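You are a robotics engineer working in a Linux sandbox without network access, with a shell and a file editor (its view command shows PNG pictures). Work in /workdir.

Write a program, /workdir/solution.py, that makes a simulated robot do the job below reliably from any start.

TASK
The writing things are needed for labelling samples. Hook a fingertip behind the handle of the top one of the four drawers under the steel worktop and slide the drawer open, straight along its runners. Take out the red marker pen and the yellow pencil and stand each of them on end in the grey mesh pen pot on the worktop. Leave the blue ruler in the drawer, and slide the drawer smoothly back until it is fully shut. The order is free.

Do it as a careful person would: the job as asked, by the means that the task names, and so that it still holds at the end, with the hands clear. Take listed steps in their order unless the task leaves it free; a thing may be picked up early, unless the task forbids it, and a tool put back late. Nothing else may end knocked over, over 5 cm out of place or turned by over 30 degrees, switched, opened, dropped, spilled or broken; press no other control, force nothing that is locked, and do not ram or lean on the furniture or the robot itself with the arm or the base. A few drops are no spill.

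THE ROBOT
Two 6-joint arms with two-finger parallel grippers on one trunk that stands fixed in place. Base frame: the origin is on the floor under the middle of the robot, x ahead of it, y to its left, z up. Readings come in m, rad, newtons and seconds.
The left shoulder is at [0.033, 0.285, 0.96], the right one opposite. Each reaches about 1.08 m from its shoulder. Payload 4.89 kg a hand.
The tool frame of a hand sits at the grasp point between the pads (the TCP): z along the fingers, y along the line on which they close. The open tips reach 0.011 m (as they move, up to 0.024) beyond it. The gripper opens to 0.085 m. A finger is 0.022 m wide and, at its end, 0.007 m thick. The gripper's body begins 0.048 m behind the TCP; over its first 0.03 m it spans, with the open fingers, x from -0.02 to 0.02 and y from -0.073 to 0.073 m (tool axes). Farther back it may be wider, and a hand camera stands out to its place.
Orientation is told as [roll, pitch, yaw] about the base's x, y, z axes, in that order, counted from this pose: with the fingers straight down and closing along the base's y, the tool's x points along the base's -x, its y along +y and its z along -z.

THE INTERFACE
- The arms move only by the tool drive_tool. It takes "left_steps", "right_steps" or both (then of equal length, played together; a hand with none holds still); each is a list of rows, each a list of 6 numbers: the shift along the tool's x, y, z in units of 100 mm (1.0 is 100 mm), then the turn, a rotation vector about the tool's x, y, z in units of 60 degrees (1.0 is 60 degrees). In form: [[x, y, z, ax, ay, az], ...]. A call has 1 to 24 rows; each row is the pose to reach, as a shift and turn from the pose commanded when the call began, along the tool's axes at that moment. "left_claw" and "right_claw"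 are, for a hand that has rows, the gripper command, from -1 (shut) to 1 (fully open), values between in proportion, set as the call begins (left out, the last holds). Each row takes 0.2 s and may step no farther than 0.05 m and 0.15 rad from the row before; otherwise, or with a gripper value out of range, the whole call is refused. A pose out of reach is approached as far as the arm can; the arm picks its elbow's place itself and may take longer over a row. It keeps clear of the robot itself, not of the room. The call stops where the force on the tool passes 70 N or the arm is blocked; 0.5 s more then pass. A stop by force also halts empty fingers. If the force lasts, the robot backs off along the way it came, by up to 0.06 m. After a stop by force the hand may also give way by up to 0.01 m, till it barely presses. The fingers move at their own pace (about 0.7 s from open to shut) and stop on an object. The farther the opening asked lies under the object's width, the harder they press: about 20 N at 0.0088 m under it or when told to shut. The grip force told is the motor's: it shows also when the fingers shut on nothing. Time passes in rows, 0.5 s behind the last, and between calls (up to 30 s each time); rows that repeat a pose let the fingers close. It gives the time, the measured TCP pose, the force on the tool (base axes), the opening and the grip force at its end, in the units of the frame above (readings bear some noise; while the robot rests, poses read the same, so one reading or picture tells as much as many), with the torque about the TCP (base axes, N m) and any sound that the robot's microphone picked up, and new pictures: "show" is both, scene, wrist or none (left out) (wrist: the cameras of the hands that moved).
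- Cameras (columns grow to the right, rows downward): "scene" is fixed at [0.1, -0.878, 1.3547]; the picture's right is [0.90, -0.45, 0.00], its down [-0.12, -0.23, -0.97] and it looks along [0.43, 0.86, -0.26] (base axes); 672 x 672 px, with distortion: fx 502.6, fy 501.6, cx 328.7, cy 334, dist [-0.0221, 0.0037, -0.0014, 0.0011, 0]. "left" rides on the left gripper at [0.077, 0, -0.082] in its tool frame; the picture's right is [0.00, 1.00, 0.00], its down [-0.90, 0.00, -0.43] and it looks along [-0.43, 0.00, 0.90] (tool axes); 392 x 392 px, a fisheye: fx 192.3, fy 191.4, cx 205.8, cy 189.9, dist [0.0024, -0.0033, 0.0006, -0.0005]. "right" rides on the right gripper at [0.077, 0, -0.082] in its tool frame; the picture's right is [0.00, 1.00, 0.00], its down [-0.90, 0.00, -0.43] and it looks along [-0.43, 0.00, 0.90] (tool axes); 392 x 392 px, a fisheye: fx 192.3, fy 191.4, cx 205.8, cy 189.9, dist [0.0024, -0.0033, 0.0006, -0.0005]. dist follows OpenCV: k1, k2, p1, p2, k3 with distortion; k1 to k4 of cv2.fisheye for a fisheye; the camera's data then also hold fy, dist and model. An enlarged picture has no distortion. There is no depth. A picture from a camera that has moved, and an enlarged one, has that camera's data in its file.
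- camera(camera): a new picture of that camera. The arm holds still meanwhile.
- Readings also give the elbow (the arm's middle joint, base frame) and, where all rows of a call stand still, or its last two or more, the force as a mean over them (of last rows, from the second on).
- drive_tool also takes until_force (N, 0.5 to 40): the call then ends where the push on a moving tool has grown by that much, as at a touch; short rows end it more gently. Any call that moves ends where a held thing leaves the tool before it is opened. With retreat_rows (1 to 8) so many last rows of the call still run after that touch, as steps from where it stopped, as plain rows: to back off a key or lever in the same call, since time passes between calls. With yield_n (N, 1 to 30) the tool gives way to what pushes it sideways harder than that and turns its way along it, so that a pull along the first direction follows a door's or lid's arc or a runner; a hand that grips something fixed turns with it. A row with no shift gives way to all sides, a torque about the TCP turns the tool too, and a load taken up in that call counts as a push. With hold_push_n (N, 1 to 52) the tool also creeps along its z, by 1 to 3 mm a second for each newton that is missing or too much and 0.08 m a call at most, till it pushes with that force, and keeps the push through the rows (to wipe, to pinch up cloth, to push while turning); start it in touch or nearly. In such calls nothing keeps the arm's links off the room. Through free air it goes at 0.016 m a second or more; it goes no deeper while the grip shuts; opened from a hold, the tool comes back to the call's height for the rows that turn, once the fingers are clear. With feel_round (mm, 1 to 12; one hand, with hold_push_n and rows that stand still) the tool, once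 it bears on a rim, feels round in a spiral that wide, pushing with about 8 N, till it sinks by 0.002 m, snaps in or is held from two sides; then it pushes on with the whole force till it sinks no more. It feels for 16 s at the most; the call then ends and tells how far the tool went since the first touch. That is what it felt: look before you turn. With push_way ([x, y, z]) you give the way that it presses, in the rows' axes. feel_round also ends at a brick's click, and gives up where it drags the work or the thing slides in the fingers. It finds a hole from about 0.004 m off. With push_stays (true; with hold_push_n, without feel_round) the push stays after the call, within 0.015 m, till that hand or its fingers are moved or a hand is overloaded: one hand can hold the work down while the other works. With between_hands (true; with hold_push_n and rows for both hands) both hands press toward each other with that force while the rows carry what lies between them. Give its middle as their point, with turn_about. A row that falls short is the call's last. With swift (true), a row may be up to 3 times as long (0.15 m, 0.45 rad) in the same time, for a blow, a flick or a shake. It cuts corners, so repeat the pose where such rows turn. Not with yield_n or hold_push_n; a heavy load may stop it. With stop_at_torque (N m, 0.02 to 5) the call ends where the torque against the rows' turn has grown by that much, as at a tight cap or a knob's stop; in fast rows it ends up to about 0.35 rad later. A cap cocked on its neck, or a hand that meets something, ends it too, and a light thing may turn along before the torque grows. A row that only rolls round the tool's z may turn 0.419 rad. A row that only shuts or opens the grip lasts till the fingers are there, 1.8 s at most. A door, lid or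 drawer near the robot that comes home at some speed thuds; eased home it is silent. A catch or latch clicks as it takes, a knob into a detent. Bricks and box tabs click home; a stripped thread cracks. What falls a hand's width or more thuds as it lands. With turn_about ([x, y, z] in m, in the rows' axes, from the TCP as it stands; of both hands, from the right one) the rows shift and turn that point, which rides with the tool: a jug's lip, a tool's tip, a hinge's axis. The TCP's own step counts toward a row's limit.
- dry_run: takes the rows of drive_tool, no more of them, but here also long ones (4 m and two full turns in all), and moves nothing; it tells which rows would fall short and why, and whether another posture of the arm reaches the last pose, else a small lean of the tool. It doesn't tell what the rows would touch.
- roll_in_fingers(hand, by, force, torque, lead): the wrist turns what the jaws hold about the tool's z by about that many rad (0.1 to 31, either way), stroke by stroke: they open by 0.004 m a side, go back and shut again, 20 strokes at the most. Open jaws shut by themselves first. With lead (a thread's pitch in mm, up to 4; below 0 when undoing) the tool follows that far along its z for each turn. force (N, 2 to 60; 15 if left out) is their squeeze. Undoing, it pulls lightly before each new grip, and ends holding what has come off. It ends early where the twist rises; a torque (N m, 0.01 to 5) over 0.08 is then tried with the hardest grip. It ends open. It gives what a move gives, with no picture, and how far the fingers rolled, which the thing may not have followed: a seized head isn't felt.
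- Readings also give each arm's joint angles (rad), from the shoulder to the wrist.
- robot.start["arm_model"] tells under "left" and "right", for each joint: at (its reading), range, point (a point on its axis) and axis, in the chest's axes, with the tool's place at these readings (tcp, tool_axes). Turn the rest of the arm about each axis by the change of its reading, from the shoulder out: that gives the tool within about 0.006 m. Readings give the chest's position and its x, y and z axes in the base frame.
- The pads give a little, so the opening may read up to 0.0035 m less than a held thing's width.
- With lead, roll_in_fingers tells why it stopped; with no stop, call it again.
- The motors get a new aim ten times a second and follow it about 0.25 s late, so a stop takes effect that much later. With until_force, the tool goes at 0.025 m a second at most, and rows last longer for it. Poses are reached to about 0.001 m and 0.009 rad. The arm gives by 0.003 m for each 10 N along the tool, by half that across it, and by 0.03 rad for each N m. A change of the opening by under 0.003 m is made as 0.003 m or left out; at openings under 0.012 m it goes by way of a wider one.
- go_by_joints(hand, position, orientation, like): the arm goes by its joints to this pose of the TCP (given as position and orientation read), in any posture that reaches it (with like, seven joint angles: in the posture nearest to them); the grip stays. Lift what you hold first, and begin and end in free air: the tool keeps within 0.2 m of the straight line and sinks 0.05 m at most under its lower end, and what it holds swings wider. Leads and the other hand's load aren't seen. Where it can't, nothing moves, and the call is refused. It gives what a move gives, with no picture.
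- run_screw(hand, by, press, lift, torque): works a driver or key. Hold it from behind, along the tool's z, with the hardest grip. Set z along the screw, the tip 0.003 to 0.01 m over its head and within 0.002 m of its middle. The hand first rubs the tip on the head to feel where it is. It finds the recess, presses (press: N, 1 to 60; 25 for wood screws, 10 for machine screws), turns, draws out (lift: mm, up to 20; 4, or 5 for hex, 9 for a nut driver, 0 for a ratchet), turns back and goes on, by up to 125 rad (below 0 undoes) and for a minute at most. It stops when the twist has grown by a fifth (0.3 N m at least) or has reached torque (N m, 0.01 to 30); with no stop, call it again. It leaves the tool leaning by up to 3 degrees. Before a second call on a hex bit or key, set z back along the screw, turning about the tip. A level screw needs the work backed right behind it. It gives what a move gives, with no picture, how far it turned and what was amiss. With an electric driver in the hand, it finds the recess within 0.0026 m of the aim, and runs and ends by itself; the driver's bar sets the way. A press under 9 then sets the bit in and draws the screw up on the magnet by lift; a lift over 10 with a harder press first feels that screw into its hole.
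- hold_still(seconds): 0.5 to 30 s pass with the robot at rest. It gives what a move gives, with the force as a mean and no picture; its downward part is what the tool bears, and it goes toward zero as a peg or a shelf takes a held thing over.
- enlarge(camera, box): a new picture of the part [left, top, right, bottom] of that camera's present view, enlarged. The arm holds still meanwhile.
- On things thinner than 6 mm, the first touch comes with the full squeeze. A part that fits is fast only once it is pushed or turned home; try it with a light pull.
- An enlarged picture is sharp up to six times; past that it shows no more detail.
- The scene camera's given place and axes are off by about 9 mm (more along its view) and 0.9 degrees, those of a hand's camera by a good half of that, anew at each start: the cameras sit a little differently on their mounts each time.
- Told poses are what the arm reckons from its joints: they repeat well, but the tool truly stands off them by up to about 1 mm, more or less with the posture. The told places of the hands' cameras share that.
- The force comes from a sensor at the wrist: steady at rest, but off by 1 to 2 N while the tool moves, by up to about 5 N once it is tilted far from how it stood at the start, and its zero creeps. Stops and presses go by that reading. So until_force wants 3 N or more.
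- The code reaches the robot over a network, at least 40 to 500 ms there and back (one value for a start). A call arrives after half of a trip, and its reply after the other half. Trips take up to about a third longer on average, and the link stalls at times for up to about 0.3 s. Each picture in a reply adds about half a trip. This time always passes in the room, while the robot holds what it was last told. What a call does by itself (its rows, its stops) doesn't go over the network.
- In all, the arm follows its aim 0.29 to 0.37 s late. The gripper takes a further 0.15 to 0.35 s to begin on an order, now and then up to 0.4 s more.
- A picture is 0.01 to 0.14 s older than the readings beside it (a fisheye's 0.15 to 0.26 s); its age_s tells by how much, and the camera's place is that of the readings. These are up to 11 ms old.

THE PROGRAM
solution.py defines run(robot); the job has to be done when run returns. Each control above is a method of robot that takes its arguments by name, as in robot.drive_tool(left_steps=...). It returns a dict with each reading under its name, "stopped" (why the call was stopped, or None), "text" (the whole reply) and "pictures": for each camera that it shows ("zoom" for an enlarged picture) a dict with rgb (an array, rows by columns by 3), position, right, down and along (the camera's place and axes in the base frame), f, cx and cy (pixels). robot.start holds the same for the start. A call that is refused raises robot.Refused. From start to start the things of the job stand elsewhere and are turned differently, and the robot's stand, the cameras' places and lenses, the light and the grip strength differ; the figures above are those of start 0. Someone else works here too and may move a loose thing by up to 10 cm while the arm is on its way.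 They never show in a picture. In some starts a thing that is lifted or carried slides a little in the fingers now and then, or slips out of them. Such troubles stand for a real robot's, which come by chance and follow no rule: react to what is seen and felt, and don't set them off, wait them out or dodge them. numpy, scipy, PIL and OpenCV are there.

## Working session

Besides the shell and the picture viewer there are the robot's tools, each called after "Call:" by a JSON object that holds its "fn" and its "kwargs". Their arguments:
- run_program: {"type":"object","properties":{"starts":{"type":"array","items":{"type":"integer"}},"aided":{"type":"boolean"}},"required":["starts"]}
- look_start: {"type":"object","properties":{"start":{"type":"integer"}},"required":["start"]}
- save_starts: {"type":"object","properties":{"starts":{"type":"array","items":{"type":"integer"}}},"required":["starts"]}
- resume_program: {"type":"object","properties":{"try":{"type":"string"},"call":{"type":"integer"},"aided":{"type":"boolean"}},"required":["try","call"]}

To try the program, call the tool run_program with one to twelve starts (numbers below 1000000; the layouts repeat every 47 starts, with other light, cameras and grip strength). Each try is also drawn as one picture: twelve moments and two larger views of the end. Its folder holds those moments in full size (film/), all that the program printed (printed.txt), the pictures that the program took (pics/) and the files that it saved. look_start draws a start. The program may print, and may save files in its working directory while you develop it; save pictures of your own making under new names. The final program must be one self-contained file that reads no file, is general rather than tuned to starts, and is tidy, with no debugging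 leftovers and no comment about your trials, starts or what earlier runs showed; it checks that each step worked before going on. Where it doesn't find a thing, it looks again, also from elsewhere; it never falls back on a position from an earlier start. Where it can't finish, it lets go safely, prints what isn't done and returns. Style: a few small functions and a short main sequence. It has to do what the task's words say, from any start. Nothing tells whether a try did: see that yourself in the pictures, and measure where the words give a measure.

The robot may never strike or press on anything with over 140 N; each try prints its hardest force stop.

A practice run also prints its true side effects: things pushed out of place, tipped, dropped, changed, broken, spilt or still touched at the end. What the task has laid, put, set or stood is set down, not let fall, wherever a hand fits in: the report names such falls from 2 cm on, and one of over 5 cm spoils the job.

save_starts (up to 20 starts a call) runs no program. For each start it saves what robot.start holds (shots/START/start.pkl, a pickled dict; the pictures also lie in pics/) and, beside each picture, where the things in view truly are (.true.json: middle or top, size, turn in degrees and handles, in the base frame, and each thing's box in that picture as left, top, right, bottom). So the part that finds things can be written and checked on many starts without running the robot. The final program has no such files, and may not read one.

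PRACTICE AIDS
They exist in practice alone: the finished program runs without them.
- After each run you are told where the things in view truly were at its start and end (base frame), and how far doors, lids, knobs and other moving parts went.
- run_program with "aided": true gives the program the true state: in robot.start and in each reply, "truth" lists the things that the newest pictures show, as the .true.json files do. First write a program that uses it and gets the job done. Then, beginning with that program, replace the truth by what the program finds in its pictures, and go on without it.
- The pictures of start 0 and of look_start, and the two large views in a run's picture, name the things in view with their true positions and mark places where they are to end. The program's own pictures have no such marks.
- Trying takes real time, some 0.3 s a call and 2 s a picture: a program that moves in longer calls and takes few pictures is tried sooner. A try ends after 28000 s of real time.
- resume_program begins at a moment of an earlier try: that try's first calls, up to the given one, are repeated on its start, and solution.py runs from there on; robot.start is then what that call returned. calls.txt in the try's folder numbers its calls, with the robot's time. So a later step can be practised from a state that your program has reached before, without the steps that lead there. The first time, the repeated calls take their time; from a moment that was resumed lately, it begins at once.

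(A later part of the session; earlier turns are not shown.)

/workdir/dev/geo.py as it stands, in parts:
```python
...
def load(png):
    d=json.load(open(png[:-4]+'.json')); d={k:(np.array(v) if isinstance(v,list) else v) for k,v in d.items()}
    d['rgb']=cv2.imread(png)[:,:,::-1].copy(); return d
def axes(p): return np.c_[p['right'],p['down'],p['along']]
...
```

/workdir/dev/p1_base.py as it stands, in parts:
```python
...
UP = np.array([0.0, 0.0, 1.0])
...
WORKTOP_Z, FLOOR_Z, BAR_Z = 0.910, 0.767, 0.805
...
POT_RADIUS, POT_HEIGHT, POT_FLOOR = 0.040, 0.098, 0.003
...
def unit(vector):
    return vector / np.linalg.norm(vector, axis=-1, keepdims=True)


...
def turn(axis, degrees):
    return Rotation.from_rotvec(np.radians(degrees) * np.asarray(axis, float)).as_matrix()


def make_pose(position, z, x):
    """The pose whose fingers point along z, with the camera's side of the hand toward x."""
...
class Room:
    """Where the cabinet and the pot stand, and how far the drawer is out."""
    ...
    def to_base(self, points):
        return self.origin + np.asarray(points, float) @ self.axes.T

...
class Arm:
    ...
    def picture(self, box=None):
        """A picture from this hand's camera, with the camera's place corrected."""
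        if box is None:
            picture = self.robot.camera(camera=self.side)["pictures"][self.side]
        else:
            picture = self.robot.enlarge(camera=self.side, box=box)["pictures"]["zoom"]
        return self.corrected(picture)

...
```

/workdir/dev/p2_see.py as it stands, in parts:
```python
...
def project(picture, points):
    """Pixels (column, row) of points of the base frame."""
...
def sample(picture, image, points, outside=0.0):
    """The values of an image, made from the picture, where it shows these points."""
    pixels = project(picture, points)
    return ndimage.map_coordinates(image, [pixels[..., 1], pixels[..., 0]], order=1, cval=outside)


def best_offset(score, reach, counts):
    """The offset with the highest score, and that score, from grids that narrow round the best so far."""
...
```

```bash
cd /workdir; cat > dev/brief.py <<'E'
import sys,re
for f in sys.argv[1:]:
    print('==',f)
    for l in open(f+'/log.txt'):
        l=l.rstrip()
        if 'mount_error' in l or 'locate' in l or 'find_p' in l: continue
        if '#' in l or '[marker' in l or '[pencil' in l or '[pen pot' in l or '!!' in l or ('STOP' in l and 'as was asked' not in l) or ('STOP' in l and 'stand' in l):
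            l=re.sub(r'drive_tool |F=\[.*?\] |stopped in row |the force on the tool changed by as much as was asked; the','',l)
            print(l[:200])
E
python3 dev/brief.py runs/011_start{3,4,5,6,8}
```

```text
== runs/011_start3
  4 camera  [pen pot [1.05, -0.163, 0.959] yaw 86.0 tilt 0 z [0.91, 1.008]]
      # pull_drawer [] -> True
      # pull_drawer [] -> False
 16 camera  [marker pen [0.566, -0.015, 0.777] yaw -29.0 tilt 0 z [0.767, 0.786]] [pencil [0.588, 0.172, 0.771] yaw 38.0 tilt 0 z [0.767, 0.775]]
      # plan_grasp ['red marker'] -> ['right', 1, 8, 0]
      # take_pen ['red marker'] -> [[-0.0179, -0.0005, 0.0137], [0.1159, -0.0004, 0.032]]
 25 camera stand_pen [marker pen [0.568, -0.016, 0.978] yaw -29.0 tilt 2 z [0.968, 0.987]]
 27 camera stand_pen [marker pen [0.928, -0.114, 1.083] yaw 15.0 tilt 45 z [1.028, 1.137]]
 29 camera stand_pen [marker pen [1.017, -0.181, 1.103] yaw 15.0 tilt 78 z [1.035, 1.171]]
 31 camera stand_pen [marker pen [1.055, -0.171, 1.093] yaw 15.0 tilt 78 z [1.025, 1.161]]
 32 stand_pen right n=24 t=83.6 p=[1.0504, -0.1723, 1.0357] gap=0.0200 STOP 24 (right hand): 
 33 camera stand_pen [marker pen [1.054, -0.171, 0.982] yaw 15.0 tilt 78 z [0.913, 1.05]]
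 36 camera stand_pen [marker pen [1.064, -0.159, 0.979] yaw 34.0 tilt 70 z [0.912, 1.046]]
      # stand_pen ['red marker'] -> True
      # plan_grasp ['yellow pencil'] -> ['right', 1, 0, 0]
 48 take_pen right n=12 t=115.4 p=[0.6278, 0.2022, 0.9102] gap=0.0000 STOP 8 (right hand): the held thing left the tool; the commanded pose is now the
      # take_pen ['yellow pencil'] -> None
 52 camera  [pencil [0.592, 0.175, 0.771] yaw 37.0 tilt 36 z [0.766, 0.777]]
      # plan_grasp ['yellow pencil'] -> ['right', 1, 0, 0]
      # take_pen ['yellow pencil'] -> [[-0.0359, -0.0002, 0.0217], [0.1361, -0.0007, 0.0213]]
 61 camera stand_pen [pencil [0.592, 0.176, 0.978] yaw 37.0 tilt 36 z [0.973, 0.984]]
 63 camera stand_pen [pencil [0.927, -0.112, 1.085] yaw 15.0 tilt 49 z [1.029, 1.141]]
 65 camera stand_pen [pencil [1.011, -0.153, 1.123] yaw 14.0 tilt 86 z [1.037, 1.209]]
 67 camera stand_pen [pencil [1.049, -0.143, 1.112] yaw 14.0 tilt 86 z [1.026, 1.199]]
 68 stand_pen right n=24 t=159.2 p=[1.0324, -0.1475, 1.0515] gap=0.0072 STOP 24 (right hand): 
 69 camera stand_pen [pencil [1.048, -0.143, 1.0] yaw 14.0 tilt 86 z [0.914, 1.086]]
 72 camera stand_pen [marker pen [1.064, -0.16, 0.979] yaw 33.0 tilt 68 z [0.912, 1.046]] [pencil [1.066, -0.138, 0.996] yaw 17.0 tilt 74 z [0.913, 1.079]]
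      # stand_pen ['yellow pencil'] -> True
 78 shut_drawer right n=20 t=189.6 p=[0.8612, 0.1142, 0.8037] gap=0.0000 STOP 17 (right hand):  !!heard click
      # shut_drawer [] -> True
== runs/011_start4
  4 camera  [pen pot [0.721, -0.259, 0.959] yaw 75.0 tilt 0 z [0.91, 1.008]]
      # pull_drawer [] -> True
      # pull_drawer [] -> False
 15 camera  [marker pen [0.542, 0.068, 0.777] yaw 99.0 tilt 0 z [0.767, 0.786]] [pencil [0.761, 0.139, 0.771] yaw 1.0 tilt 0 z [0.767, 0.775]]
      # plan_grasp ['red marker'] -> ['left', 1, 8, 0]
      # take_pen ['red marker'] -> [[-0.0181, -0.0001, 0.0134], [0.1156, 0.0006, 0.0321]]
 25 camera stand_pen [marker pen [0.557, 0.083, 0.977] yaw 100.0 tilt 0 z [0.968, 0.987]]
 28 camera stand_pen [marker pen [0.703, -0.129, 1.084] yaw -45.0 tilt 45 z [1.03, 1.139]]
 30 camera stand_pen [marker pen [0.687, -0.241, 1.105] yaw -44.0 tilt 78 z [1.037, 1.173]]
 32 camera stand_pen [marker pen [0.714, -0.27, 1.095] yaw -44.0 tilt 78 z [1.027, 1.163]]
 33 stand_pen left n=24 t=75.0 p=[0.7114, -0.2645, 1.0352] gap=0.0199 STOP 24 (left hand): 
 34 camera stand_pen [marker pen [0.715, -0.269, 0.982] yaw -44.0 tilt 78 z [0.914, 1.05]]
 37 camera stand_pen [marker pen [0.73, -0.271, 0.979] yaw -26.0 tilt 69 z [0.912, 1.046]] [pen pot [0.722, -0.259, 0.959] yaw 75.0 tilt 0 z [0.91, 1.008]]
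      # stand_pen ['red marker'] -> True
      # plan_grasp ['yellow pencil'] -> ['left', 1, 0, 0]
 49 take_pen left n=12 t=101.2 p=[0.8118, 0.139, 0.9498] gap=0.0000 STOP 10 (left hand): the held thing left the tool; the commanded pose is now the
      # take_pen ['yellow pencil'] -> None
 53 camera  [pencil [0.767, 0.138, 0.771] yaw 1.0 tilt 36 z [0.766, 0.777]]
      # plan_grasp ['yellow pencil'] -> ['left', 1, 0, 0]
      # take_pen ['yellow pencil'] -> None
 64 camera  [pencil [0.812, 0.202, 0.771] yaw -7.0 tilt 36 z [0.766, 0.777]]
      # plan_grasp ['yellow pencil'] -> ['left', 1, 0, 0]
      # take_pen ['yellow pencil'] -> [[-0.036, -0.0004, 0.0216], [0.136, -0.0, 0.0222]]
 73 camera stand_pen [pencil [0.811, 0.202, 0.979] yaw -7.0 tilt 30 z [0.973, 0.984]]
 75 camera stand_pen [pencil [0.701, -0.126, 1.083] yaw -46.0 tilt 45 z [1.027, 1.139]]
 77 camera stand_pen [pencil [0.706, -0.219, 1.122] yaw -50.0 tilt 86 z [1.035, 1.208]]
 79 camera stand_pen [pencil [0.734, -0.249, 1.111] yaw -46.0 tilt 86 z [1.025, 1.198]]
 80 stand_pen left n=24 t=157.8 p=[0.7224, -0.236, 1.0522] gap=0.0066 STOP 24 (left hand): 
 81 camera stand_pen [pencil [0.734, -0.249, 1.0] yaw -46.0 tilt 86 z [0.914, 1.086]]
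 84 camera stand_pen [marker pen [0.729, -0.272, 0.979] yaw -28.0 tilt 68 z [0.912, 1.046]] [pencil [0.742, -0.26, 0.988] yaw -42.0 tilt 63 z [0.913, 1.063]]
      # stand_pen ['yellow pencil'] -> True
 90 shut_drawer left n=20 t=184.7 p=[0.8306, 0.0386, 0.8046] gap=0.0000 STOP 17 (left hand):   !!heard click
      # shut_drawer [] -> True
== runs/011_start5
  4 camera  [pen pot [0.791, -0.099, 0.959] yaw 105.0 tilt 0 z [0.91, 1.008]]
      # pull_drawer [] -> True
      # pull_drawer [] -> False
 17 camera  [marker pen [0.45, 0.017, 0.777] yaw -171.0 tilt 0 z [0.767, 0.786]] [pencil [0.689, 0.076, 0.771] yaw -113.0 tilt 0 z [0.767, 0.775]]
      # plan_grasp ['red marker'] -> ['left', 0, 8, 0]
      # take_pen ['red marker'] -> [[-0.0183, 0.0001, 0.0137], [0.1154, 0.0, 0.0324]]
 28 camera stand_pen [marker pen [0.495, 0.025, 0.907] yaw -72.0 tilt 90 z [0.839, 0.975]]
 30 camera stand_pen [marker pen [0.819, -0.02, 1.066] yaw -38.0 tilt 135 z [1.011, 1.12]]
 32 camera stand_pen [marker pen [0.82, -0.129, 1.135] yaw -37.0 tilt 168 z [1.112, 1.158]]
 34 camera stand_pen [marker pen [0.854, -0.152, 1.125] yaw -37.0 tilt 168 z [1.102, 1.148]]
 36 camera stand_pen [marker pen [0.853, -0.153, 1.008] yaw -37.0 tilt 168 z [0.985, 1.031]]
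 39 camera stand_pen [marker pen [0.814, -0.183, 0.919] yaw -8.0 tilt 18 z [0.908, 0.931]]
      # stand_pen ['red marker'] -> True
      # plan_grasp ['yellow pencil'] -> ['left', 1, 25, 0]
      # take_pen ['yellow pencil'] -> [[-0.0329, 0.0005, 0.0115], [0.1234, 0.0006, 0.0834]]
 52 camera stand_pen [pencil [0.664, 0.077, 0.978] yaw -112.0 tilt 15 z [0.973, 0.983]]
 54 camera stand_pen [pencil [0.765, 0.016, 1.067] yaw -34.0 tilt 63 z [0.989, 1.145]]
 56 camera stand_pen [pencil [0.769, -0.064, 1.123] yaw -28.0 tilt 85 z [1.037, 1.209]]
 58 camera stand_pen [pencil [0.802, -0.087, 1.113] yaw -30.0 tilt 85 z [1.027, 1.199]]
 59 stand_pen left n=24 t=140.3 p=[0.7873, -0.076, 1.0598] gap=0.0000 STOP 24 (left hand): the held thing left the tool; the commanded pose is now the
 60 camera stand_pen [pencil [0.794, -0.116, 0.986] yaw -65.0 tilt 104 z [0.913, 1.059]]
      # stand_pen ['yellow pencil'] -> True
 72 shut_drawer right n=20 t=178.9 p=[0.7109, 0.164, 0.8039] gap=0.0000 STOP 17 (right hand):  !!heard click
      # shut_drawer [] -> True
== runs/011_start6
  4 camera  [pen pot [0.796, -0.321, 0.959] yaw 36.0 tilt 0 z [0.91, 1.008]]
      # pull_drawer [] -> True
      # pull_drawer [] -> False
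 15 camera  [marker pen [0.678, 0.202, 0.777] yaw -105.0 tilt 0 z [0.767, 0.786]] [pencil [0.86, 0.153, 0.771] yaw -149.0 tilt 0 z [0.767, 0.775]]
      # plan_grasp ['red marker'] -> ['right', 1, 8, 0]
      # take_pen ['red marker'] -> [[-0.018, 0.0, 0.0135], [0.1157, -0.0004, 0.032]]
 26 camera stand_pen [marker pen [0.677, 0.202, 0.978] yaw -105.0 tilt 13 z [0.965, 0.99]]
 28 camera stand_pen [marker pen [0.682, -0.256, 1.083] yaw 8.0 tilt 48 z [1.027, 1.14]]
 30 camera stand_pen [marker pen [0.762, -0.334, 1.104] yaw 10.0 tilt 79 z [1.036, 1.173]]
 32 camera stand_pen [marker pen [0.802, -0.328, 1.094] yaw 10.0 tilt 79 z [1.025, 1.162]]
 33 stand_pen right n=24 t=84.6 p=[0.7972, -0.3289, 1.0352] gap=0.0192 STOP 24 (right hand): 
 34 camera stand_pen [marker pen [0.802, -0.329, 0.982] yaw 9.0 tilt 80 z [0.913, 1.05]]
 37 camera stand_pen [marker pen [0.812, -0.319, 0.98] yaw 26.0 tilt 73 z [0.912, 1.048]]
      # stand_pen ['red marker'] -> True
      # plan_grasp ['yellow pencil'] -> ['left', 1, 0, 0]
      # take_pen ['yellow pencil'] -> None
 53 camera  [pencil [0.863, 0.149, 0.771] yaw -149.0 tilt 0 z [0.767, 0.775]]
      # plan_grasp ['yellow pencil'] -> ['left', 1, 0, 0]
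      # take_pen ['yellow pencil'] -> [[-0.0345, -0.003, 0.0219], [0.1375, -0.0033, 0.0219]]
 62 camera stand_pen [pencil [0.865, 0.146, 0.979] yaw -149.0 tilt 24 z [0.973, 0.985]]
 64 camera stand_pen [pencil [0.778, -0.188, 1.082] yaw -45.0 tilt 42 z [1.026, 1.138]]
 66 camera stand_pen [pencil [0.786, -0.281, 1.121] yaw -44.0 tilt 85 z [1.035, 1.207]]
 68 camera stand_pen [pencil [0.814, -0.309, 1.111] yaw -44.0 tilt 85 z [1.025, 1.197]]
 69 stand_pen left n=24 t=168.9 p=[0.8014, -0.2968, 1.0536] gap=0.0064 STOP 24 (left hand): 
 70 camera stand_pen [marker pen [0.813, -0.323, 0.98] yaw 19.0 tilt 71 z [0.912, 1.048]] [pen pot [0.797, -0.321, 0.959] yaw 36.0 tilt 0 z [0.91, 1.008]] [pencil [0.813, -0.308, 1.0] yaw -44.0 tilt 8
      # stand_pen ['yellow pencil'] -> True
 80 shut_drawer left n=20 t=198.1 p=[0.9029, 0.0385, 0.8037] gap=0.0000 STOP 17 (left hand):   !!heard click
      # shut_drawer [] -> True
== runs/011_start8
  4 camera  [pen pot [0.994, -0.141, 0.959] yaw -60.0 tilt 0 z [0.91, 1.008]]
      # pull_drawer [] -> True
      # pull_drawer [] -> False
 18 camera  [marker pen [0.46, -0.055, 0.777] yaw -104.0 tilt 0 z [0.767, 0.786]] [pencil [0.661, -0.156, 0.771] yaw 82.0 tilt 0 z [0.767, 0.775]]
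      # plan_grasp ['red marker'] -> ['right', 0, 8, 0]
 28 take_pen right n=12 t=76.9 p=[0.4721, -0.005, 0.845] gap=0.0000 STOP 5 (right hand): the held thing left the tool; the commanded pose is now the
      # take_pen ['red marker'] -> None
 32 camera  [marker pen [0.458, -0.048, 0.776] yaw -103.0 tilt 18 z [0.764, 0.788]]
      # plan_grasp ['red marker'] -> ['right', 0, 8, 0]
      # take_pen ['red marker'] -> [[-0.018, -0.0003, 0.0139], [0.1156, -0.0, 0.0328]]
 41 camera stand_pen [marker pen [0.456, -0.047, 0.978] yaw -103.0 tilt 17 z [0.966, 0.99]]
 43 camera stand_pen [marker pen [0.869, -0.094, 1.085] yaw -163.0 tilt 47 z [1.029, 1.14]]
 45 camera stand_pen [marker pen [0.96, -0.158, 1.106] yaw -163.0 tilt 78 z [1.038, 1.175]]
 47 camera stand_pen [marker pen [0.999, -0.147, 1.096] yaw -163.0 tilt 78 z [1.027, 1.164]]
 48 stand_pen right n=24 t=118.6 p=[0.9933, -0.1504, 1.0347] gap=0.0168 STOP 24 (right hand): 
 49 camera stand_pen [marker pen [0.998, -0.147, 0.981] yaw -163.0 tilt 79 z [0.913, 1.05]]
 52 camera stand_pen [marker pen [1.01, -0.143, 0.979] yaw -160.0 tilt 69 z [0.912, 1.046]]
      # stand_pen ['red marker'] -> True
      # plan_grasp ['yellow pencil'] -> ['right', 0, 15, 0]
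      # take_pen ['yellow pencil'] -> [[-0.0352, 0.0003, 0.0148], [0.1312, 0.0006, 0.0583]]
 65 camera stand_pen [pencil [0.66, -0.152, 0.979] yaw 82.0 tilt 24 z [0.974, 0.984]]
 67 camera stand_pen [pencil [0.878, -0.093, 1.075] yaw -163.0 tilt 56 z [1.005, 1.146]]
 69 camera stand_pen [pencil [0.953, -0.137, 1.125] yaw -163.0 tilt 85 z [1.039, 1.211]]
 71 camera stand_pen [pencil [0.991, -0.125, 1.114] yaw -163.0 tilt 85 z [1.028, 1.2]]
 72 stand_pen right n=24 t=166.3 p=[0.9743, -0.1304, 1.0566] gap=0.0067 STOP 24 (right hand): 
 73 camera stand_pen [pencil [0.991, -0.125, 1.0] yaw -162.0 tilt 85 z [0.914, 1.086]]
 76 camera stand_pen [marker pen [1.01, -0.143, 0.979] yaw -162.0 tilt 69 z [0.912, 1.046]] [pencil [1.007, -0.13, 0.985] yaw -167.0 tilt 56 z [0.912, 1.058]]
      # stand_pen ['yellow pencil'] -> True
 84 shut_drawer left n=20 t=200.6 p=[0.7121, -0.0367, 0.803] gap=0.0000 STOP 18 (left hand):   !!heard click
      # shut_drawer [] -> True
```

```bash
cd /workdir; sed -n '/ 20 /,/ 30 /p' runs/011_start5/log.txt | cut -c1-220 | head -16; echo; sed -n '/^ 41 /,/^ 62 /p' runs/011_start6/log.txt | cut -c1-220;  echo; sed -n '/^ 53 /,/^ 64 /p' runs/011_start4/log.txt | cut -c1-220
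cat > dev/showp.py <<'E'
import sys,pickle,numpy as np
from PIL import Image,ImageDraw
# showp.py out size cols run:n run:n ...
out,size,cols=sys.argv[1],int(sys.argv[2]),int(sys.argv[3]);items=[]
for a in sys.argv[4:]:
    r,ns=a.split(':');P=pickle.load(open(f'/workdir/runs/{r}/pics.pkl','rb'))
    for n in ns.split(','): items+=[(r+' '+n,p['pic']['rgb']) for p in P if p['n']==int(n)]
im=Image.new('RGB',(size*cols,size*((len(items)+cols-1)//cols)))
for j,(t,a) in enumerate(items):
    a=Image.fromarray(a).resize((size,size),Image.LANCZOS);ImageDraw.Draw(a).text((3,3),t,fill=(0,255,0));im.paste(a,(j%cols*size,j//cols*size))
im.save(out)
E
python3 dev/showp.py /tmp/m.png 392 4 011_start5:28,30,52,54 011_start3:27,63,38,74
```

```text
 20 drive_tool travel<take_turn<take_pen right n=13 t=56.6 p=[0.4399, -0.6101, 1.3302] F=[-0.4, 0.0, -0.1] gap=0.0851
 21 drive_tool travel<take_pen left n=24 t=63.1 p=[0.5147, 0.0271, 0.8927] F=[0.2, 0.3, 0.8] gap=0.0361
 22 camera take_pen
      # find_pen ['red marker'] -> [[0.5167, 0.0276, 0.777], [0.3833, 0.0064, 0.777]]
 23 drive_tool take_pen left n=5 t=65.4 p=[0.5041, 0.0254, 0.8187] F=[0.5, -0.2, 0.2] gap=0.0361
 24 drive_tool take_pen left n=15 t=69.4 p=[0.5007, 0.0249, 0.7921] F=[0.2, -0.1, 1.2] gap=0.0361 STOP stopped in row 15 (left hand): the force on the tool changed by as much as was asked; the 
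 25 drive_tool take_pen left n=1 t=70.5 p=[0.5005, 0.0248, 0.7933] F=[0.4, -0.1, 0.4] gap=0.0361
 26 drive_tool jaws<take_pen left n=5 t=73.1 p=[0.5006, 0.0248, 0.7935] F=[0.2, -0.2, 0.9] gap=0.0165
 27 drive_tool take_pen left n=12 t=76.4 p=[0.5002, 0.0258, 0.9939] F=[0.4, -0.1, -0.2] gap=0.0165
      # take_pen ['red marker'] -> [[-0.0183, 0.0001, 0.0137], [0.1154, 0.0, 0.0324]]
 28 camera stand_pen [marker pen [0.495, 0.025, 0.907] yaw -72.0 tilt 90 z [0.839, 0.975]]
 29 drive_tool travel<stand_pen left n=13 t=80.4 p=[0.7721, 0.0138, 1.1313] F=[0.8, -0.7, -0.4] gap=0.0165
 30 camera stand_pen [marker pen [0.819, -0.02, 1.066] yaw -38.0 tilt 135 z [1.011, 1.12]]

 41 drive_tool travel<look_at left n=21 t=104.7 p=[0.7757, 0.1613, 1.084] F=[0.3, 0.5, -0.4] gap=0.0852
 42 camera 
      # find_pen ['yellow pencil'] -> [[0.9337, 0.1973, 0.771], [0.7863, 0.1087, 0.771]]
 43 enlarge 
      # plan_grasp ['yellow pencil'] -> ['left', 1, 0, 0]
 44 drive_tool travel<take_pen left n=21 t=111.9 p=[0.8173, 0.1247, 0.895] F=[0.6, 0.1, 0.1] gap=0.0240
 45 camera take_pen
      # find_pen ['yellow pencil'] -> [[0.9337, 0.1973, 0.771], [0.7863, 0.1087, 0.771]]
 46 drive_tool take_pen left n=4 t=114.0 p=[0.8177, 0.1247, 0.8211] F=[0.1, 0.0, 0.6] gap=0.0236
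 47 drive_tool take_pen left n=15 t=117.8 p=[0.8174, 0.1243, 0.7919] F=[-0.1, -0.1, 1.5] gap=0.0240
 48 drive_tool take_pen left n=1 t=118.9 p=[0.8173, 0.1213, 0.7959] F=[-0.3, 0.6, -0.3] gap=0.0240
 49 drive_tool jaws<take_pen left n=5 t=121.5 p=[0.8177, 0.121, 0.7984] F=[0.4, -0.2, 4.4] gap=0.0000
 50 drive_tool jaws<take_pen left n=5 t=124.2 p=[0.8179, 0.1211, 0.7987] F=[0.2, 0.3, -0.4] gap=0.0240
 51 drive_tool take_pen left n=3 t=125.6 p=[0.8175, 0.1213, 0.8962] F=[0.2, -0.2, -1.1] gap=0.0240
      # take_pen ['yellow pencil'] -> None
 52 drive_tool travel<look_at left n=21 t=131.7 p=[0.7749, 0.1615, 1.0841] F=[0.6, 0.5, -0.1] gap=0.0848
 53 camera  [pencil [0.863, 0.149, 0.771] yaw -149.0 tilt 0 z [0.767, 0.775]]
      # find_pen ['yellow pencil'] -> [[0.9367, 0.1933, 0.771], [0.7893, 0.1047, 0.771]]
 54 enlarge 
      # plan_grasp ['yellow pencil'] -> ['left', 1, 0, 0]
 55 drive_tool travel<take_pen left n=21 t=138.6 p=[0.8196, 0.121, 0.8953] F=[0.4, 0.2, -0.3] gap=0.0240
 56 camera take_pen
      # find_pen ['yellow pencil'] -> [[0.9367, 0.1933, 0.771], [0.7893, 0.1047, 0.771]]
 57 drive_tool take_pen left n=4 t=140.7 p=[0.8202, 0.12, 0.8209] F=[-0.7, -0.3, 0.2] gap=0.0240
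 58 drive_tool take_pen left n=15 t=144.9 p=[0.8203, 0.12, 0.7919] F=[0.2, 0.5, 0.5] gap=0.0244 STOP stopped in row 15 (left hand): the force on the tool changed by as much as was asked; the 
 59 drive_tool take_pen left n=1 t=146.0 p=[0.8205, 0.1199, 0.7929] F=[0.2, 0.4, -0.2] gap=0.0244
 60 drive_tool jaws<take_pen left n=5 t=148.3 p=[0.8205, 0.1199, 0.7929] F=[0.1, 0.4, -0.2] gap=0.0068
 61 drive_tool take_pen left n=12 t=151.5 p=[0.8209, 0.1199, 1.0001] F=[0.5, 0.2, -0.3] gap=0.0068
      # take_pen ['yellow pencil'] -> [[-0.0345, -0.003, 0.0219], [0.1375, -0.0033, 0.0219]]
 62 camera stand_pen [pencil [0.865, 0.146, 0.979] yaw -149.0 tilt 24 z [0.973, 0.985]]

 53 camera  [pencil [0.767, 0.138, 0.771] yaw 1.0 tilt 36 z [0.766, 0.777]]
      # find_pen ['yellow pencil'] -> [[0.681, 0.1365, 0.771], [0.853, 0.1395, 0.771]]
 54 enlarge 
      # plan_grasp ['yellow pencil'] -> ['left', 1, 0, 0]
 55 drive_tool travel<take_pen left n=10 t=112.1 p=[0.8169, 0.1389, 0.8924] F=[-0.1, 0.4, 0.1] gap=0.0238
 56 camera take_pen
      # find_pen ['yellow pencil'] -> [[0.681, 0.1365, 0.771], [0.853, 0.1395, 0.771]]
 57 drive_tool take_pen left n=4 t=113.8 p=[0.8164, 0.139, 0.8174] F=[0.4, 0.2, 0.0] gap=0.0238
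 58 drive_tool take_pen left n=15 t=117.5 p=[0.8169, 0.139, 0.7916] F=[0.0, 0.5, 1.0] gap=0.0238 STOP stopped in row 15 (left hand): the force on the tool changed by as much as was asked; the 
 59 drive_tool take_pen left n=1 t=118.4 p=[0.8165, 0.1389, 0.7926] F=[0.4, 0.4, 0.0] gap=0.0238
 60 drive_tool jaws<take_pen left n=5 t=120.5 p=[0.8165, 0.1389, 0.7926] F=[0.1, 0.2, 0.3] gap=0.0000
 61 drive_tool jaws<take_pen left n=5 t=122.9 p=[0.8165, 0.1389, 0.7926] F=[0.1, 0.2, -0.1] gap=0.0242
 62 drive_tool take_pen left n=3 t=124.2 p=[0.8166, 0.1388, 0.8923] F=[0.2, 0.3, -0.9] gap=0.0242
      # take_pen ['yellow pencil'] -> None
 63 drive_tool travel<look_at left n=10 t=127.9 p=[0.7048, 0.164, 1.0814] F=[0.5, 0.3, -0.9] gap=0.0850
 64 camera  [pencil [0.812, 0.202, 0.771] yaw -7.0 tilt 36 z [0.766, 0.777]]
```

View /tmp/m.png

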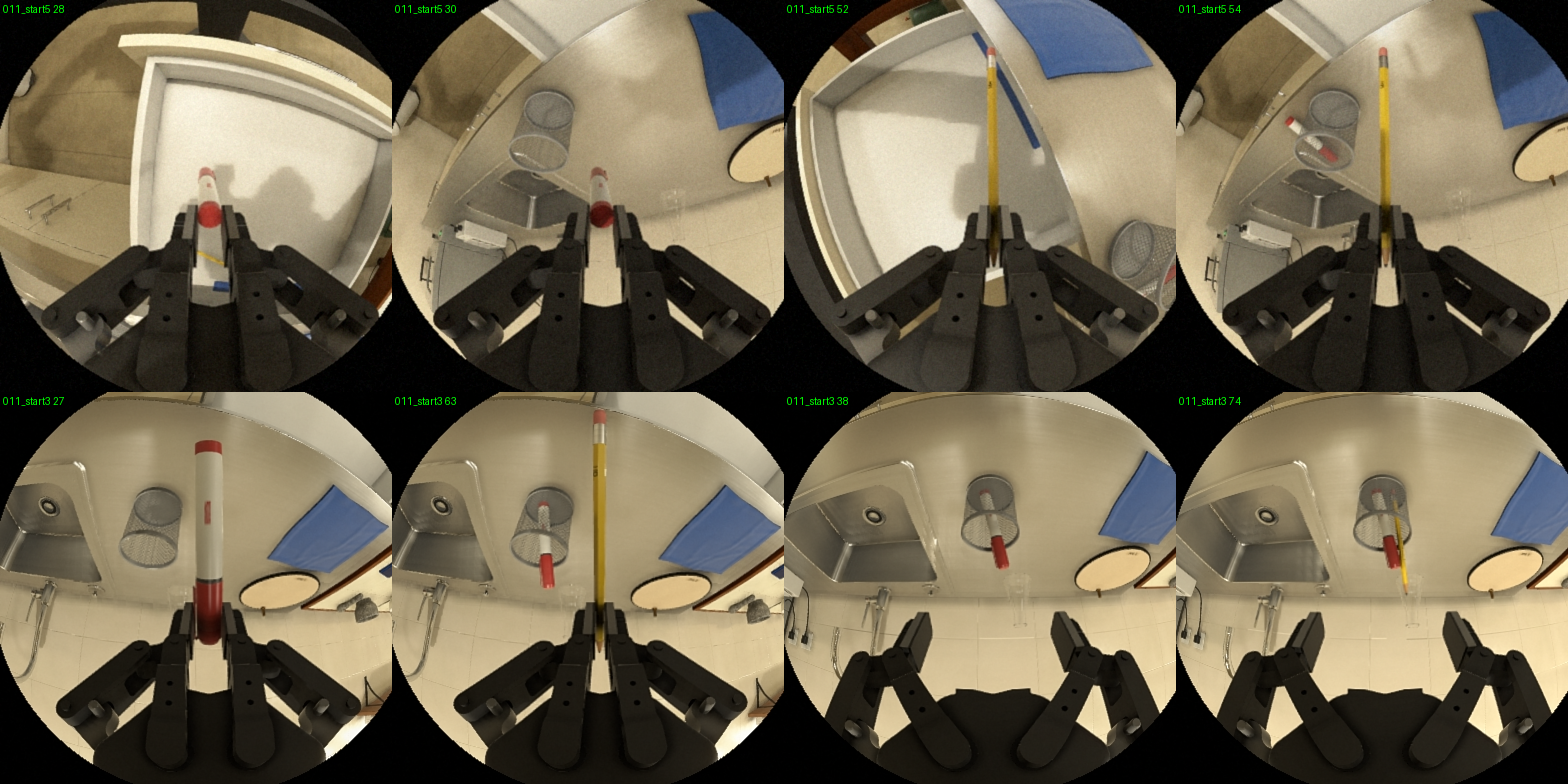

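```bash
cd /workdir; cat > dev/data.py <<'E'
import pickle,re,glob,os,numpy as np
for f in ('p1_base','p2_see'): exec(open(f'/workdir/dev/{f}.py').read())
def load(run):
    P=pickle.load(open(f'{run}/pics.pkl','rb'));L=open(f'{run}/log.txt').read()
    m=[np.array(eval(x)) for x in re.findall(r'mount_error \[\] -> (.*)',L)]
    lines={int(l[:3]):l for l in L.split('\n') if l[:3].strip().isdigit()}
    drawer=None
    for p in P:
        for t in p['truth'] or []:
            if t['name']=='top sink unit drawer' and drawer is None: drawer=t
    for p in P:
        p['run']=os.path.basename(run);p['T']={t['name']:t for t in p['truth'] or []}
        ax=drawer['axis'];p['room']=Room(drawer['handles'][0][:2],np.arctan2(-ax[1],-ax[0]))
        p['zoom']='box' in p['kw'];side=p['side']=p['kw'].get('camera')
        if side in('left','right'):
            st=p['state'];axes=Rotation.from_euler('xyz',st[side+'_orientation']).as_matrix()
            p['pose']=make_pose(st[side+'_position'],-axes[:,2],-axes[:,0])
            p['pic']=dict(p['pic'],position=p['pic']['position']+p['pose'][:3,:3]@m[side=='right'])
    return P
def runs(pat): return [p for r in sorted(glob.glob('/workdir/runs/'+pat),key=lambda r:(r.split('/')[-1][:3],int(r.split('start')[-1]))) if os.path.exists(r+'/pics.pkl') for p in load(r)]
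E
cat > /tmp/t.py <<'E'
import sys;sys.path.insert(0,'/workdir/dev')
from data import *
from PIL import Image,ImageDraw
D=runs('011_*')
print(D[0]['T'].keys(), D[0]['T']['top sink unit drawer'], D[0]['pic'].keys())
tiles=[]
for p in D:
    if 'pen pot' in p['T'] and (p['n']<10 and p['n']>5 and not p['zoom'] or (p['who']=='stand_pen' and not any(t[0]==p['run']+'s' for t in tiles) and 0.2<np.linalg.norm(p['pic']['position']-p['T']['pen pot']['centre'])<0.3)):
        c=np.array(p['T']['pen pot']['centre']);px=project(p['pic'],c);r=192*0.09/np.linalg.norm(c-p['pic']['position'])
        im=Image.fromarray(p['pic']['rgb']).crop((px[0]-r,px[1]-r,px[0]+r,px[1]+r)).resize((200,200),Image.BICUBIC)
        tiles.append((p['run']+('s' if p['who'] else ''),im))
im=Image.new('RGB',(1600,200*((len(tiles)+7)//8)))
for j,(t,a) in enumerate(tiles): ImageDraw.Draw(a).text((2,2),t,fill=(0,255,0));im.paste(a,(j%8*200,j//8*200))
im.save('/tmp/m.png')
E
python3 /tmp/t.py
```

```text
dict_keys(['top sink unit drawer', 'pen pot', 'microfibre cloth']) {'name': 'top sink unit drawer', 'centre': [1.025, 0.114, 0.787], 'handles': [[0.78, 0.114, 0.805]], 'moves': 'slides', 'axis': [-1.0, 0.0, 0.0], 'now': 0.0, 'shut_open': [0.0, 0.475]} dict_keys(['position', 'right', 'down', 'along', 'f', 'cx', 'cy', 'fy', 'dist', 'model', 'age_s', 'rgb'])
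```

View /tmp/m.png

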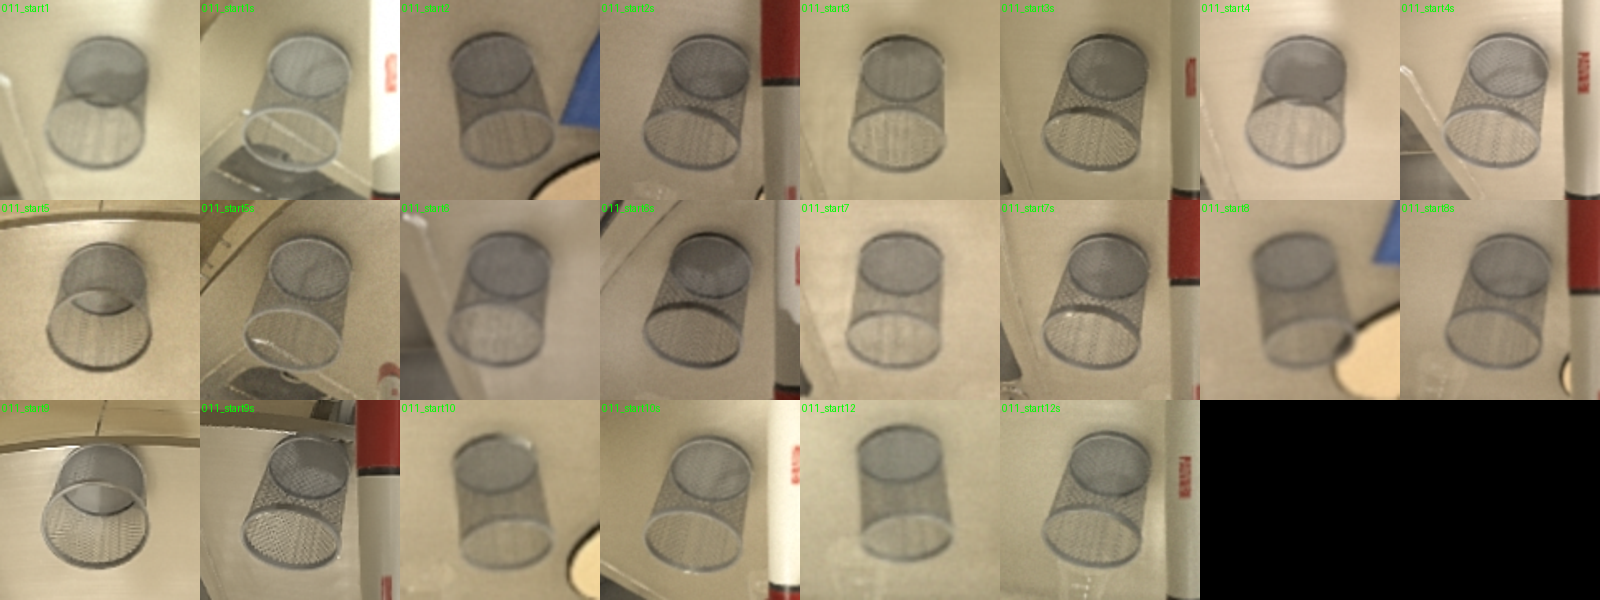

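```bash
cd /workdir; cat >> dev/p2_see.py <<'E'
def tint(picture, high, low):
    """Log ratio of two colour channels, which shadows hardly change."""
    light = np.log(cv2.GaussianBlur(picture["rgb"].astype(np.float32), (0, 0), 0.6) + 25)
    return light[..., high] - light[..., low]


def find_pot(picture, around, reach):
    """The middle of the pot's base within reach of a place, from its grey base, wall and rim; else None."""
    grey = tint(picture, 2, 0) - 0.1 * np.log(picture["rgb"].mean(2) + 25)
    ring = np.array([turn(UP, degrees)[:, 0] for degrees in range(0, 360, 15)])

    def outline(offsets):
        base = (around + np.c_[offsets, np.zeros(len(offsets))])[:, None]
        sides = unit(np.cross(base - picture["position"], UP)) * np.repeat([1, -1], 6)[:, None]
        heights = np.tile(np.linspace(0.03, 0.08, 6), 2)[:, None] * UP
        parts = [(base + 0.004 * UP, ring, 0.036, [0.045]), (base + heights, sides, 0.037, [0.045]),
                 (base + (POT_HEIGHT - 0.003) * UP, ring, POT_RADIUS, [0.033, 0.047])]
        score = 1
        for middle, outward, on, beside in parts:
            on, *beside = (sample(picture, grey, middle + radius * outward) for radius in (on, *beside))
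            score = score * np.maximum(np.tanh((on - np.max(beside, 0)) / 0.05).mean(1), 0.01)
        return np.cbrt(score)
    offset, score = best_offset(outline, [reach] * 2, (int(reach / 0.002) + 1, 11))
    return around + np.r_[offset, 0], score


E
cat > /tmp/t.py <<'E'
import sys,time;sys.path.insert(0,'/workdir/dev')
from data import *
D=runs('011_*');last=None
for p in D:
    if p['run']!=last: print();print(p['run'][4:],end=': ');last=p['run']
    if 'pen pot' in p['T'] and p['side']!='scene' and p['n']>5:
        c=np.array(p['T']['pen pot']['centre']);c[2]=WORKTOP_Z;t=time.time()
        if p['n']<10: f,s=find_pot(p['pic'],p['room'].to_base([0.22,-0.24,WORKTOP_Z]),0.33)
        elif p['who']=='stand_pen': f,s=find_pot(p['pic'],c+[0.03,0.02,0],0.13)
        else: continue
        print('%s%d:%.0f/%.2f'%('z' if p['zoom'] else '',p['n'],np.linalg.norm(f-c)*1000,s),end=' ')
E
time python3 /tmp/t.py
```

```text
start1: 7:2/0.51 z8:1/0.17 29:78/0.10 31:0/0.71 33:3/0.42 35:36/0.09 37:8/0.15 40:16/0.16 57:170/0.06 60:1/0.63 62:2/0.59 64:3/0.45 66:5/0.18 69:4/0.20 
start2: 7:3/0.58 z8:4/0.16 24:52/0.13 26:0/0.74 28:2/0.35 30:139/0.14 32:129/0.13 35:3/0.16 49:156/0.01 51:1/0.70 53:187/0.11 55:154/0.10 57:5/0.33 60:20/0.16 
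start3: 8:2/0.53 z9:5/0.15 25:185/0.09 27:2/0.71 29:5/0.59 31:1/0.39 33:7/0.16 36:19/0.17 61:164/0.08 63:2/0.67 65:102/0.14 67:107/0.22 69:52/0.17 72:1/0.15 
start4: 7:3/0.57 z8:5/0.22 25:145/0.07 28:2/0.68 30:4/0.39 32:3/0.11 34:14/0.19 37:16/0.17 73:165/0.04 75:1/0.62 77:182/0.12 79:179/0.12 81:10/0.26 84:2/0.16 
start5: 7:2/0.45 z8:3/0.17 28:97/0.13 30:1/0.73 32:4/0.51 34:21/0.10 36:14/0.15 39:17/0.16 52:92/0.18 54:1/0.70 56:3/0.56 58:3/0.51 60:4/0.20 63:3/0.36 
start6: 7:5/0.45 z8:1/0.17 26:148/0.13 28:4/0.67 30:2/0.45 32:3/0.11 34:5/0.15 37:14/0.15 62:108/0.11 64:2/0.57 66:81/0.10 68:110/0.11 70:40/0.14 73:1/0.16 
start7: 8:4/0.45 z9:2/0.15 26:156/0.01 29:1/0.76 31:2/0.49 33:3/0.22 35:12/0.16 38:15/0.18 52:185/0.02 55:1/0.73 57:162/0.13 59:166/0.12 61:42/0.16 64:17/0.16 
start8: 8:312/0.26 z9:312/0.21 41:158/0.04 43:1/0.65 45:2/0.43 47:1/0.30 49:6/0.16 52:15/0.17 65:144/0.08 67:1/0.66 69:4/0.34 71:2/0.35 73:3/0.18 76:5/0.18 
start9: 8:1/0.59 z9:2/0.19 29:132/0.17 31:2/0.69 33:1/0.43 35:129/0.13 37:5/0.16 40:10/0.18 56:159/0.15 59:1/0.69 61:1/0.31 63:163/0.12 65:6/0.18 68:11/0.17 
start10: 7:1/0.48 z8:5/0.16 36:156/0.01 39:2/0.78 41:4/0.45 43:179/0.11 45:9/0.14 48:18/0.16 61:156/0.01 63:3/0.74 65:79/0.21 67:86/0.11 69:51/0.16 72:1/0.16 
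start11: z6:37/0.16 
start12: 8:7/0.17 z9:4/0.15 26:156/0.01 29:3/0.72 31:1/0.48 33:17/0.10 35:6/0.20 38:14/0.18 
real	0m16.310s
user	0m15.441s
sys	0m1.059s
```

```bash
cd /workdir; cat > /tmp/t.py <<'E'
import sys,time;sys.path.insert(0,'/workdir/dev')
from data import *
np.set_printoptions(linewidth=200,precision=2,suppress=True)
D=runs('011_*');R=np.arange(0.028,0.0561,0.002);print(R*1000)
ring=np.array([turn(UP,d)[:,0] for d in range(0,360,10)])
for name,sel in (('far',lambda p:5<p['n']<10 and not p['zoom']),('zoom',lambda p:7<p['n']<10 and p['zoom']),('sight',lambda p:p['who']=='stand_pen' and 0.235<np.linalg.norm(p['pic']['position']-p['T']['pen pot']['centre'])<0.3)):
  for fname,feat in (('B/R',lambda p:tint(p,2,0)),('lum',lambda p:np.log(p['rgb'].mean(2)+25))):
    out={}
    for p in D:
        if 'pen pot' in p['T'] and p['side']!='scene' and sel(p):
            c=np.array(p['T']['pen pot']['centre']);c[2]=WORKTOP_Z;g=feat(p['pic']);to=unit((p['pic']['position']-c)*[1,1,0]);k=ring@to
            sd=np.cross(to,UP)*np.repeat([1,-1],6)[:,None];h=np.tile(np.linspace(0.035,0.07,6),2)[:,None]*UP
            for n,mid,o in (('base near',c+0.003*UP,ring[k>0.3]),('base far',c+0.003*UP,ring[k<-0.3]),('base side',c+0.003*UP,ring[abs(k)<0.3]),('wall',c+h,sd),('rim near',c+0.095*UP,ring[k>0.3]),('rim far',c+0.095*UP,ring[k<-0.3]),('rim side',c+0.095*UP,ring[abs(k)<0.3])):
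                v=np.array([sample(p['pic'],g,mid+r*o).mean() for r in R]);out.setdefault(n,[]).append(v-v[-1])
    for n,v in out.items(): print(name,fname,'%-9s'%n,np.median(v,0))
E
python3 /tmp/t.py
```

```text
[28. 30. 32. 34. 36. 38. 40. 42. 44. 46. 48. 50. 52. 54. 56.]
far B/R base near [0.11 0.1  0.1  0.08 0.07 0.05 0.04 0.03 0.02 0.02 0.01 0.   0.   0.   0.  ]
far B/R base far  [0.07 0.07 0.07 0.07 0.07 0.06 0.05 0.05 0.04 0.03 0.02 0.01 0.01 0.   0.  ]
far B/R base side [ 0.1   0.1   0.1   0.09  0.08  0.07  0.05  0.04  0.02  0.01  0.01  0.    0.   -0.    0.  ]
far B/R wall      [0.06 0.06 0.05 0.04 0.03 0.02 0.02 0.01 0.01 0.01 0.   0.   0.   0.   0.  ]
far B/R rim near  [0.01 0.01 0.02 0.02 0.02 0.03 0.03 0.02 0.02 0.01 0.01 0.01 0.   0.   0.  ]
far B/R rim far   [0.03 0.04 0.05 0.05 0.05 0.05 0.05 0.05 0.04 0.02 0.01 0.01 0.   0.   0.  ]
far B/R rim side  [ 0.03  0.03  0.03  0.03  0.04  0.04  0.04  0.03  0.02  0.01  0.    0.    0.   -0.    0.  ]
far lum base near [-0.25 -0.26 -0.29 -0.3  -0.33 -0.36 -0.29 -0.2  -0.13 -0.08 -0.05 -0.04 -0.02 -0.01  0.  ]
far lum base far  [-0.11 -0.14 -0.14 -0.16 -0.19 -0.2  -0.22 -0.2  -0.16 -0.12 -0.08 -0.05 -0.04 -0.02  0.  ]
far lum base side [-0.28 -0.29 -0.31 -0.31 -0.3  -0.26 -0.2  -0.15 -0.1  -0.06 -0.04 -0.03 -0.02 -0.01  0.  ]
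far lum wall      [-0.3  -0.3  -0.29 -0.29 -0.28 -0.23 -0.13 -0.04 -0.01 -0.    0.    0.    0.    0.    0.  ]
far lum rim near  [ 0.04  0.03  0.03  0.01 -0.03 -0.08 -0.1  -0.12 -0.08 -0.06 -0.05 -0.03 -0.02 -0.01  0.  ]
far lum rim far   [-0.11 -0.13 -0.15 -0.2  -0.25 -0.27 -0.2  -0.14 -0.03  0.    0.    0.    0.    0.    0.  ]
far lum rim side  [-0.13 -0.13 -0.14 -0.14 -0.16 -0.16 -0.1  -0.02  0.01  0.01  0.01  0.01  0.    0.    0.  ]
zoom B/R base near [0.09 0.08 0.08 0.07 0.05 0.04 0.03 0.03 0.02 0.02 0.01 0.01 0.01 0.   0.  ]
zoom B/R base far  [0.07 0.07 0.06 0.06 0.05 0.05 0.04 0.03 0.03 0.02 0.02 0.01 0.01 0.   0.  ]
zoom B/R base side [0.1  0.1  0.09 0.08 0.07 0.06 0.05 0.04 0.03 0.02 0.01 0.01 0.   0.   0.  ]
zoom B/R wall      [0.06 0.05 0.05 0.04 0.03 0.03 0.03 0.02 0.02 0.01 0.01 0.01 0.   0.   0.  ]
zoom B/R rim near  [0.   0.01 0.02 0.02 0.02 0.02 0.02 0.01 0.01 0.01 0.01 0.01 0.01 0.   0.  ]
zoom B/R rim far   [0.03 0.03 0.03 0.03 0.02 0.02 0.02 0.02 0.02 0.02 0.01 0.01 0.01 0.   0.  ]
zoom B/R rim side  [0.03 0.03 0.03 0.03 0.03 0.02 0.02 0.03 0.02 0.02 0.01 0.01 0.   0.   0.  ]
zoom lum base near [-0.28 -0.29 -0.3  -0.32 -0.31 -0.31 -0.26 -0.18 -0.14 -0.09 -0.06 -0.04 -0.03 -0.01  0.  ]
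zoom lum base far  [-0.11 -0.12 -0.14 -0.16 -0.18 -0.18 -0.18 -0.17 -0.14 -0.11 -0.09 -0.06 -0.03 -0.02  0.  ]
zoom lum base side [-0.29 -0.3  -0.32 -0.3  -0.29 -0.24 -0.2  -0.15 -0.11 -0.06 -0.04 -0.03 -0.02 -0.01  0.  ]
zoom lum wall      [-0.3  -0.3  -0.29 -0.27 -0.25 -0.19 -0.13 -0.06 -0.02 -0.    0.    0.    0.    0.    0.  ]
zoom lum rim near  [ 0.03  0.03  0.02  0.01 -0.03 -0.09 -0.1  -0.11 -0.08 -0.05 -0.04 -0.03 -0.02 -0.01  0.  ]
zoom lum rim far   [-0.13 -0.15 -0.17 -0.19 -0.24 -0.21 -0.18 -0.14 -0.07 -0.03 -0.    0.    0.01  0.    0.  ]
zoom lum rim side  [-0.13 -0.13 -0.14 -0.14 -0.16 -0.14 -0.1  -0.05  0.    0.01  0.01  0.01  0.    0.    0.  ]
sight B/R base near [0.11 0.11 0.11 0.11 0.1  0.08 0.06 0.04 0.02 0.01 0.   0.   0.   0.   0.  ]
sight B/R base far  [0.07 0.07 0.07 0.07 0.07 0.07 0.07 0.06 0.05 0.04 0.03 0.02 0.01 0.   0.  ]
sight B/R base side [0.12 0.12 0.12 0.12 0.11 0.09 0.07 0.05 0.02 0.01 0.   0.   0.   0.   0.  ]
sight B/R wall      [0.07 0.07 0.06 0.05 0.04 0.02 0.02 0.01 0.01 0.   0.   0.   0.   0.   0.  ]
sight B/R rim near  [-0.   -0.    0.    0.02  0.04  0.05  0.04  0.03  0.01  0.01 -0.   -0.   -0.    0.    0.  ]
sight B/R rim far   [0.04 0.04 0.05 0.06 0.07 0.08 0.08 0.06 0.04 0.03 0.01 0.01 0.   0.   0.  ]
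sight B/R rim side  [ 0.02  0.02  0.03  0.03  0.04  0.06  0.06  0.04  0.01  0.    0.   -0.   -0.   -0.    0.  ]
sight lum base near [-0.24 -0.22 -0.18 -0.2  -0.22 -0.29 -0.29 -0.2  -0.14 -0.1  -0.07 -0.04 -0.02 -0.01  0.  ]
sight lum base far  [-0.07 -0.08 -0.1  -0.11 -0.13 -0.16 -0.2  -0.22 -0.15 -0.09 -0.06 -0.04 -0.02 -0.01  0.  ]
sight lum base side [-0.22 -0.24 -0.26 -0.28 -0.28 -0.25 -0.19 -0.15 -0.1  -0.07 -0.05 -0.03 -0.02 -0.    0.  ]
sight lum wall      [-0.28 -0.27 -0.27 -0.27 -0.27 -0.26 -0.12 -0.02  0.01  0.    0.    0.    0.    0.    0.  ]
sight lum rim near  [ 0.03  0.03  0.01  0.02 -0.   -0.09 -0.17 -0.13 -0.06 -0.03 -0.01 -0.    0.    0.    0.  ]
sight lum rim far   [-0.09 -0.11 -0.13 -0.2  -0.28 -0.26 -0.2  -0.11 -0.03 -0.    0.01  0.01  0.01  0.    0.  ]
sight lum rim side  [-0.13 -0.11 -0.11 -0.14 -0.19 -0.19 -0.09 -0.02  0.   -0.   -0.    0.   -0.    0.    0.  ]
```

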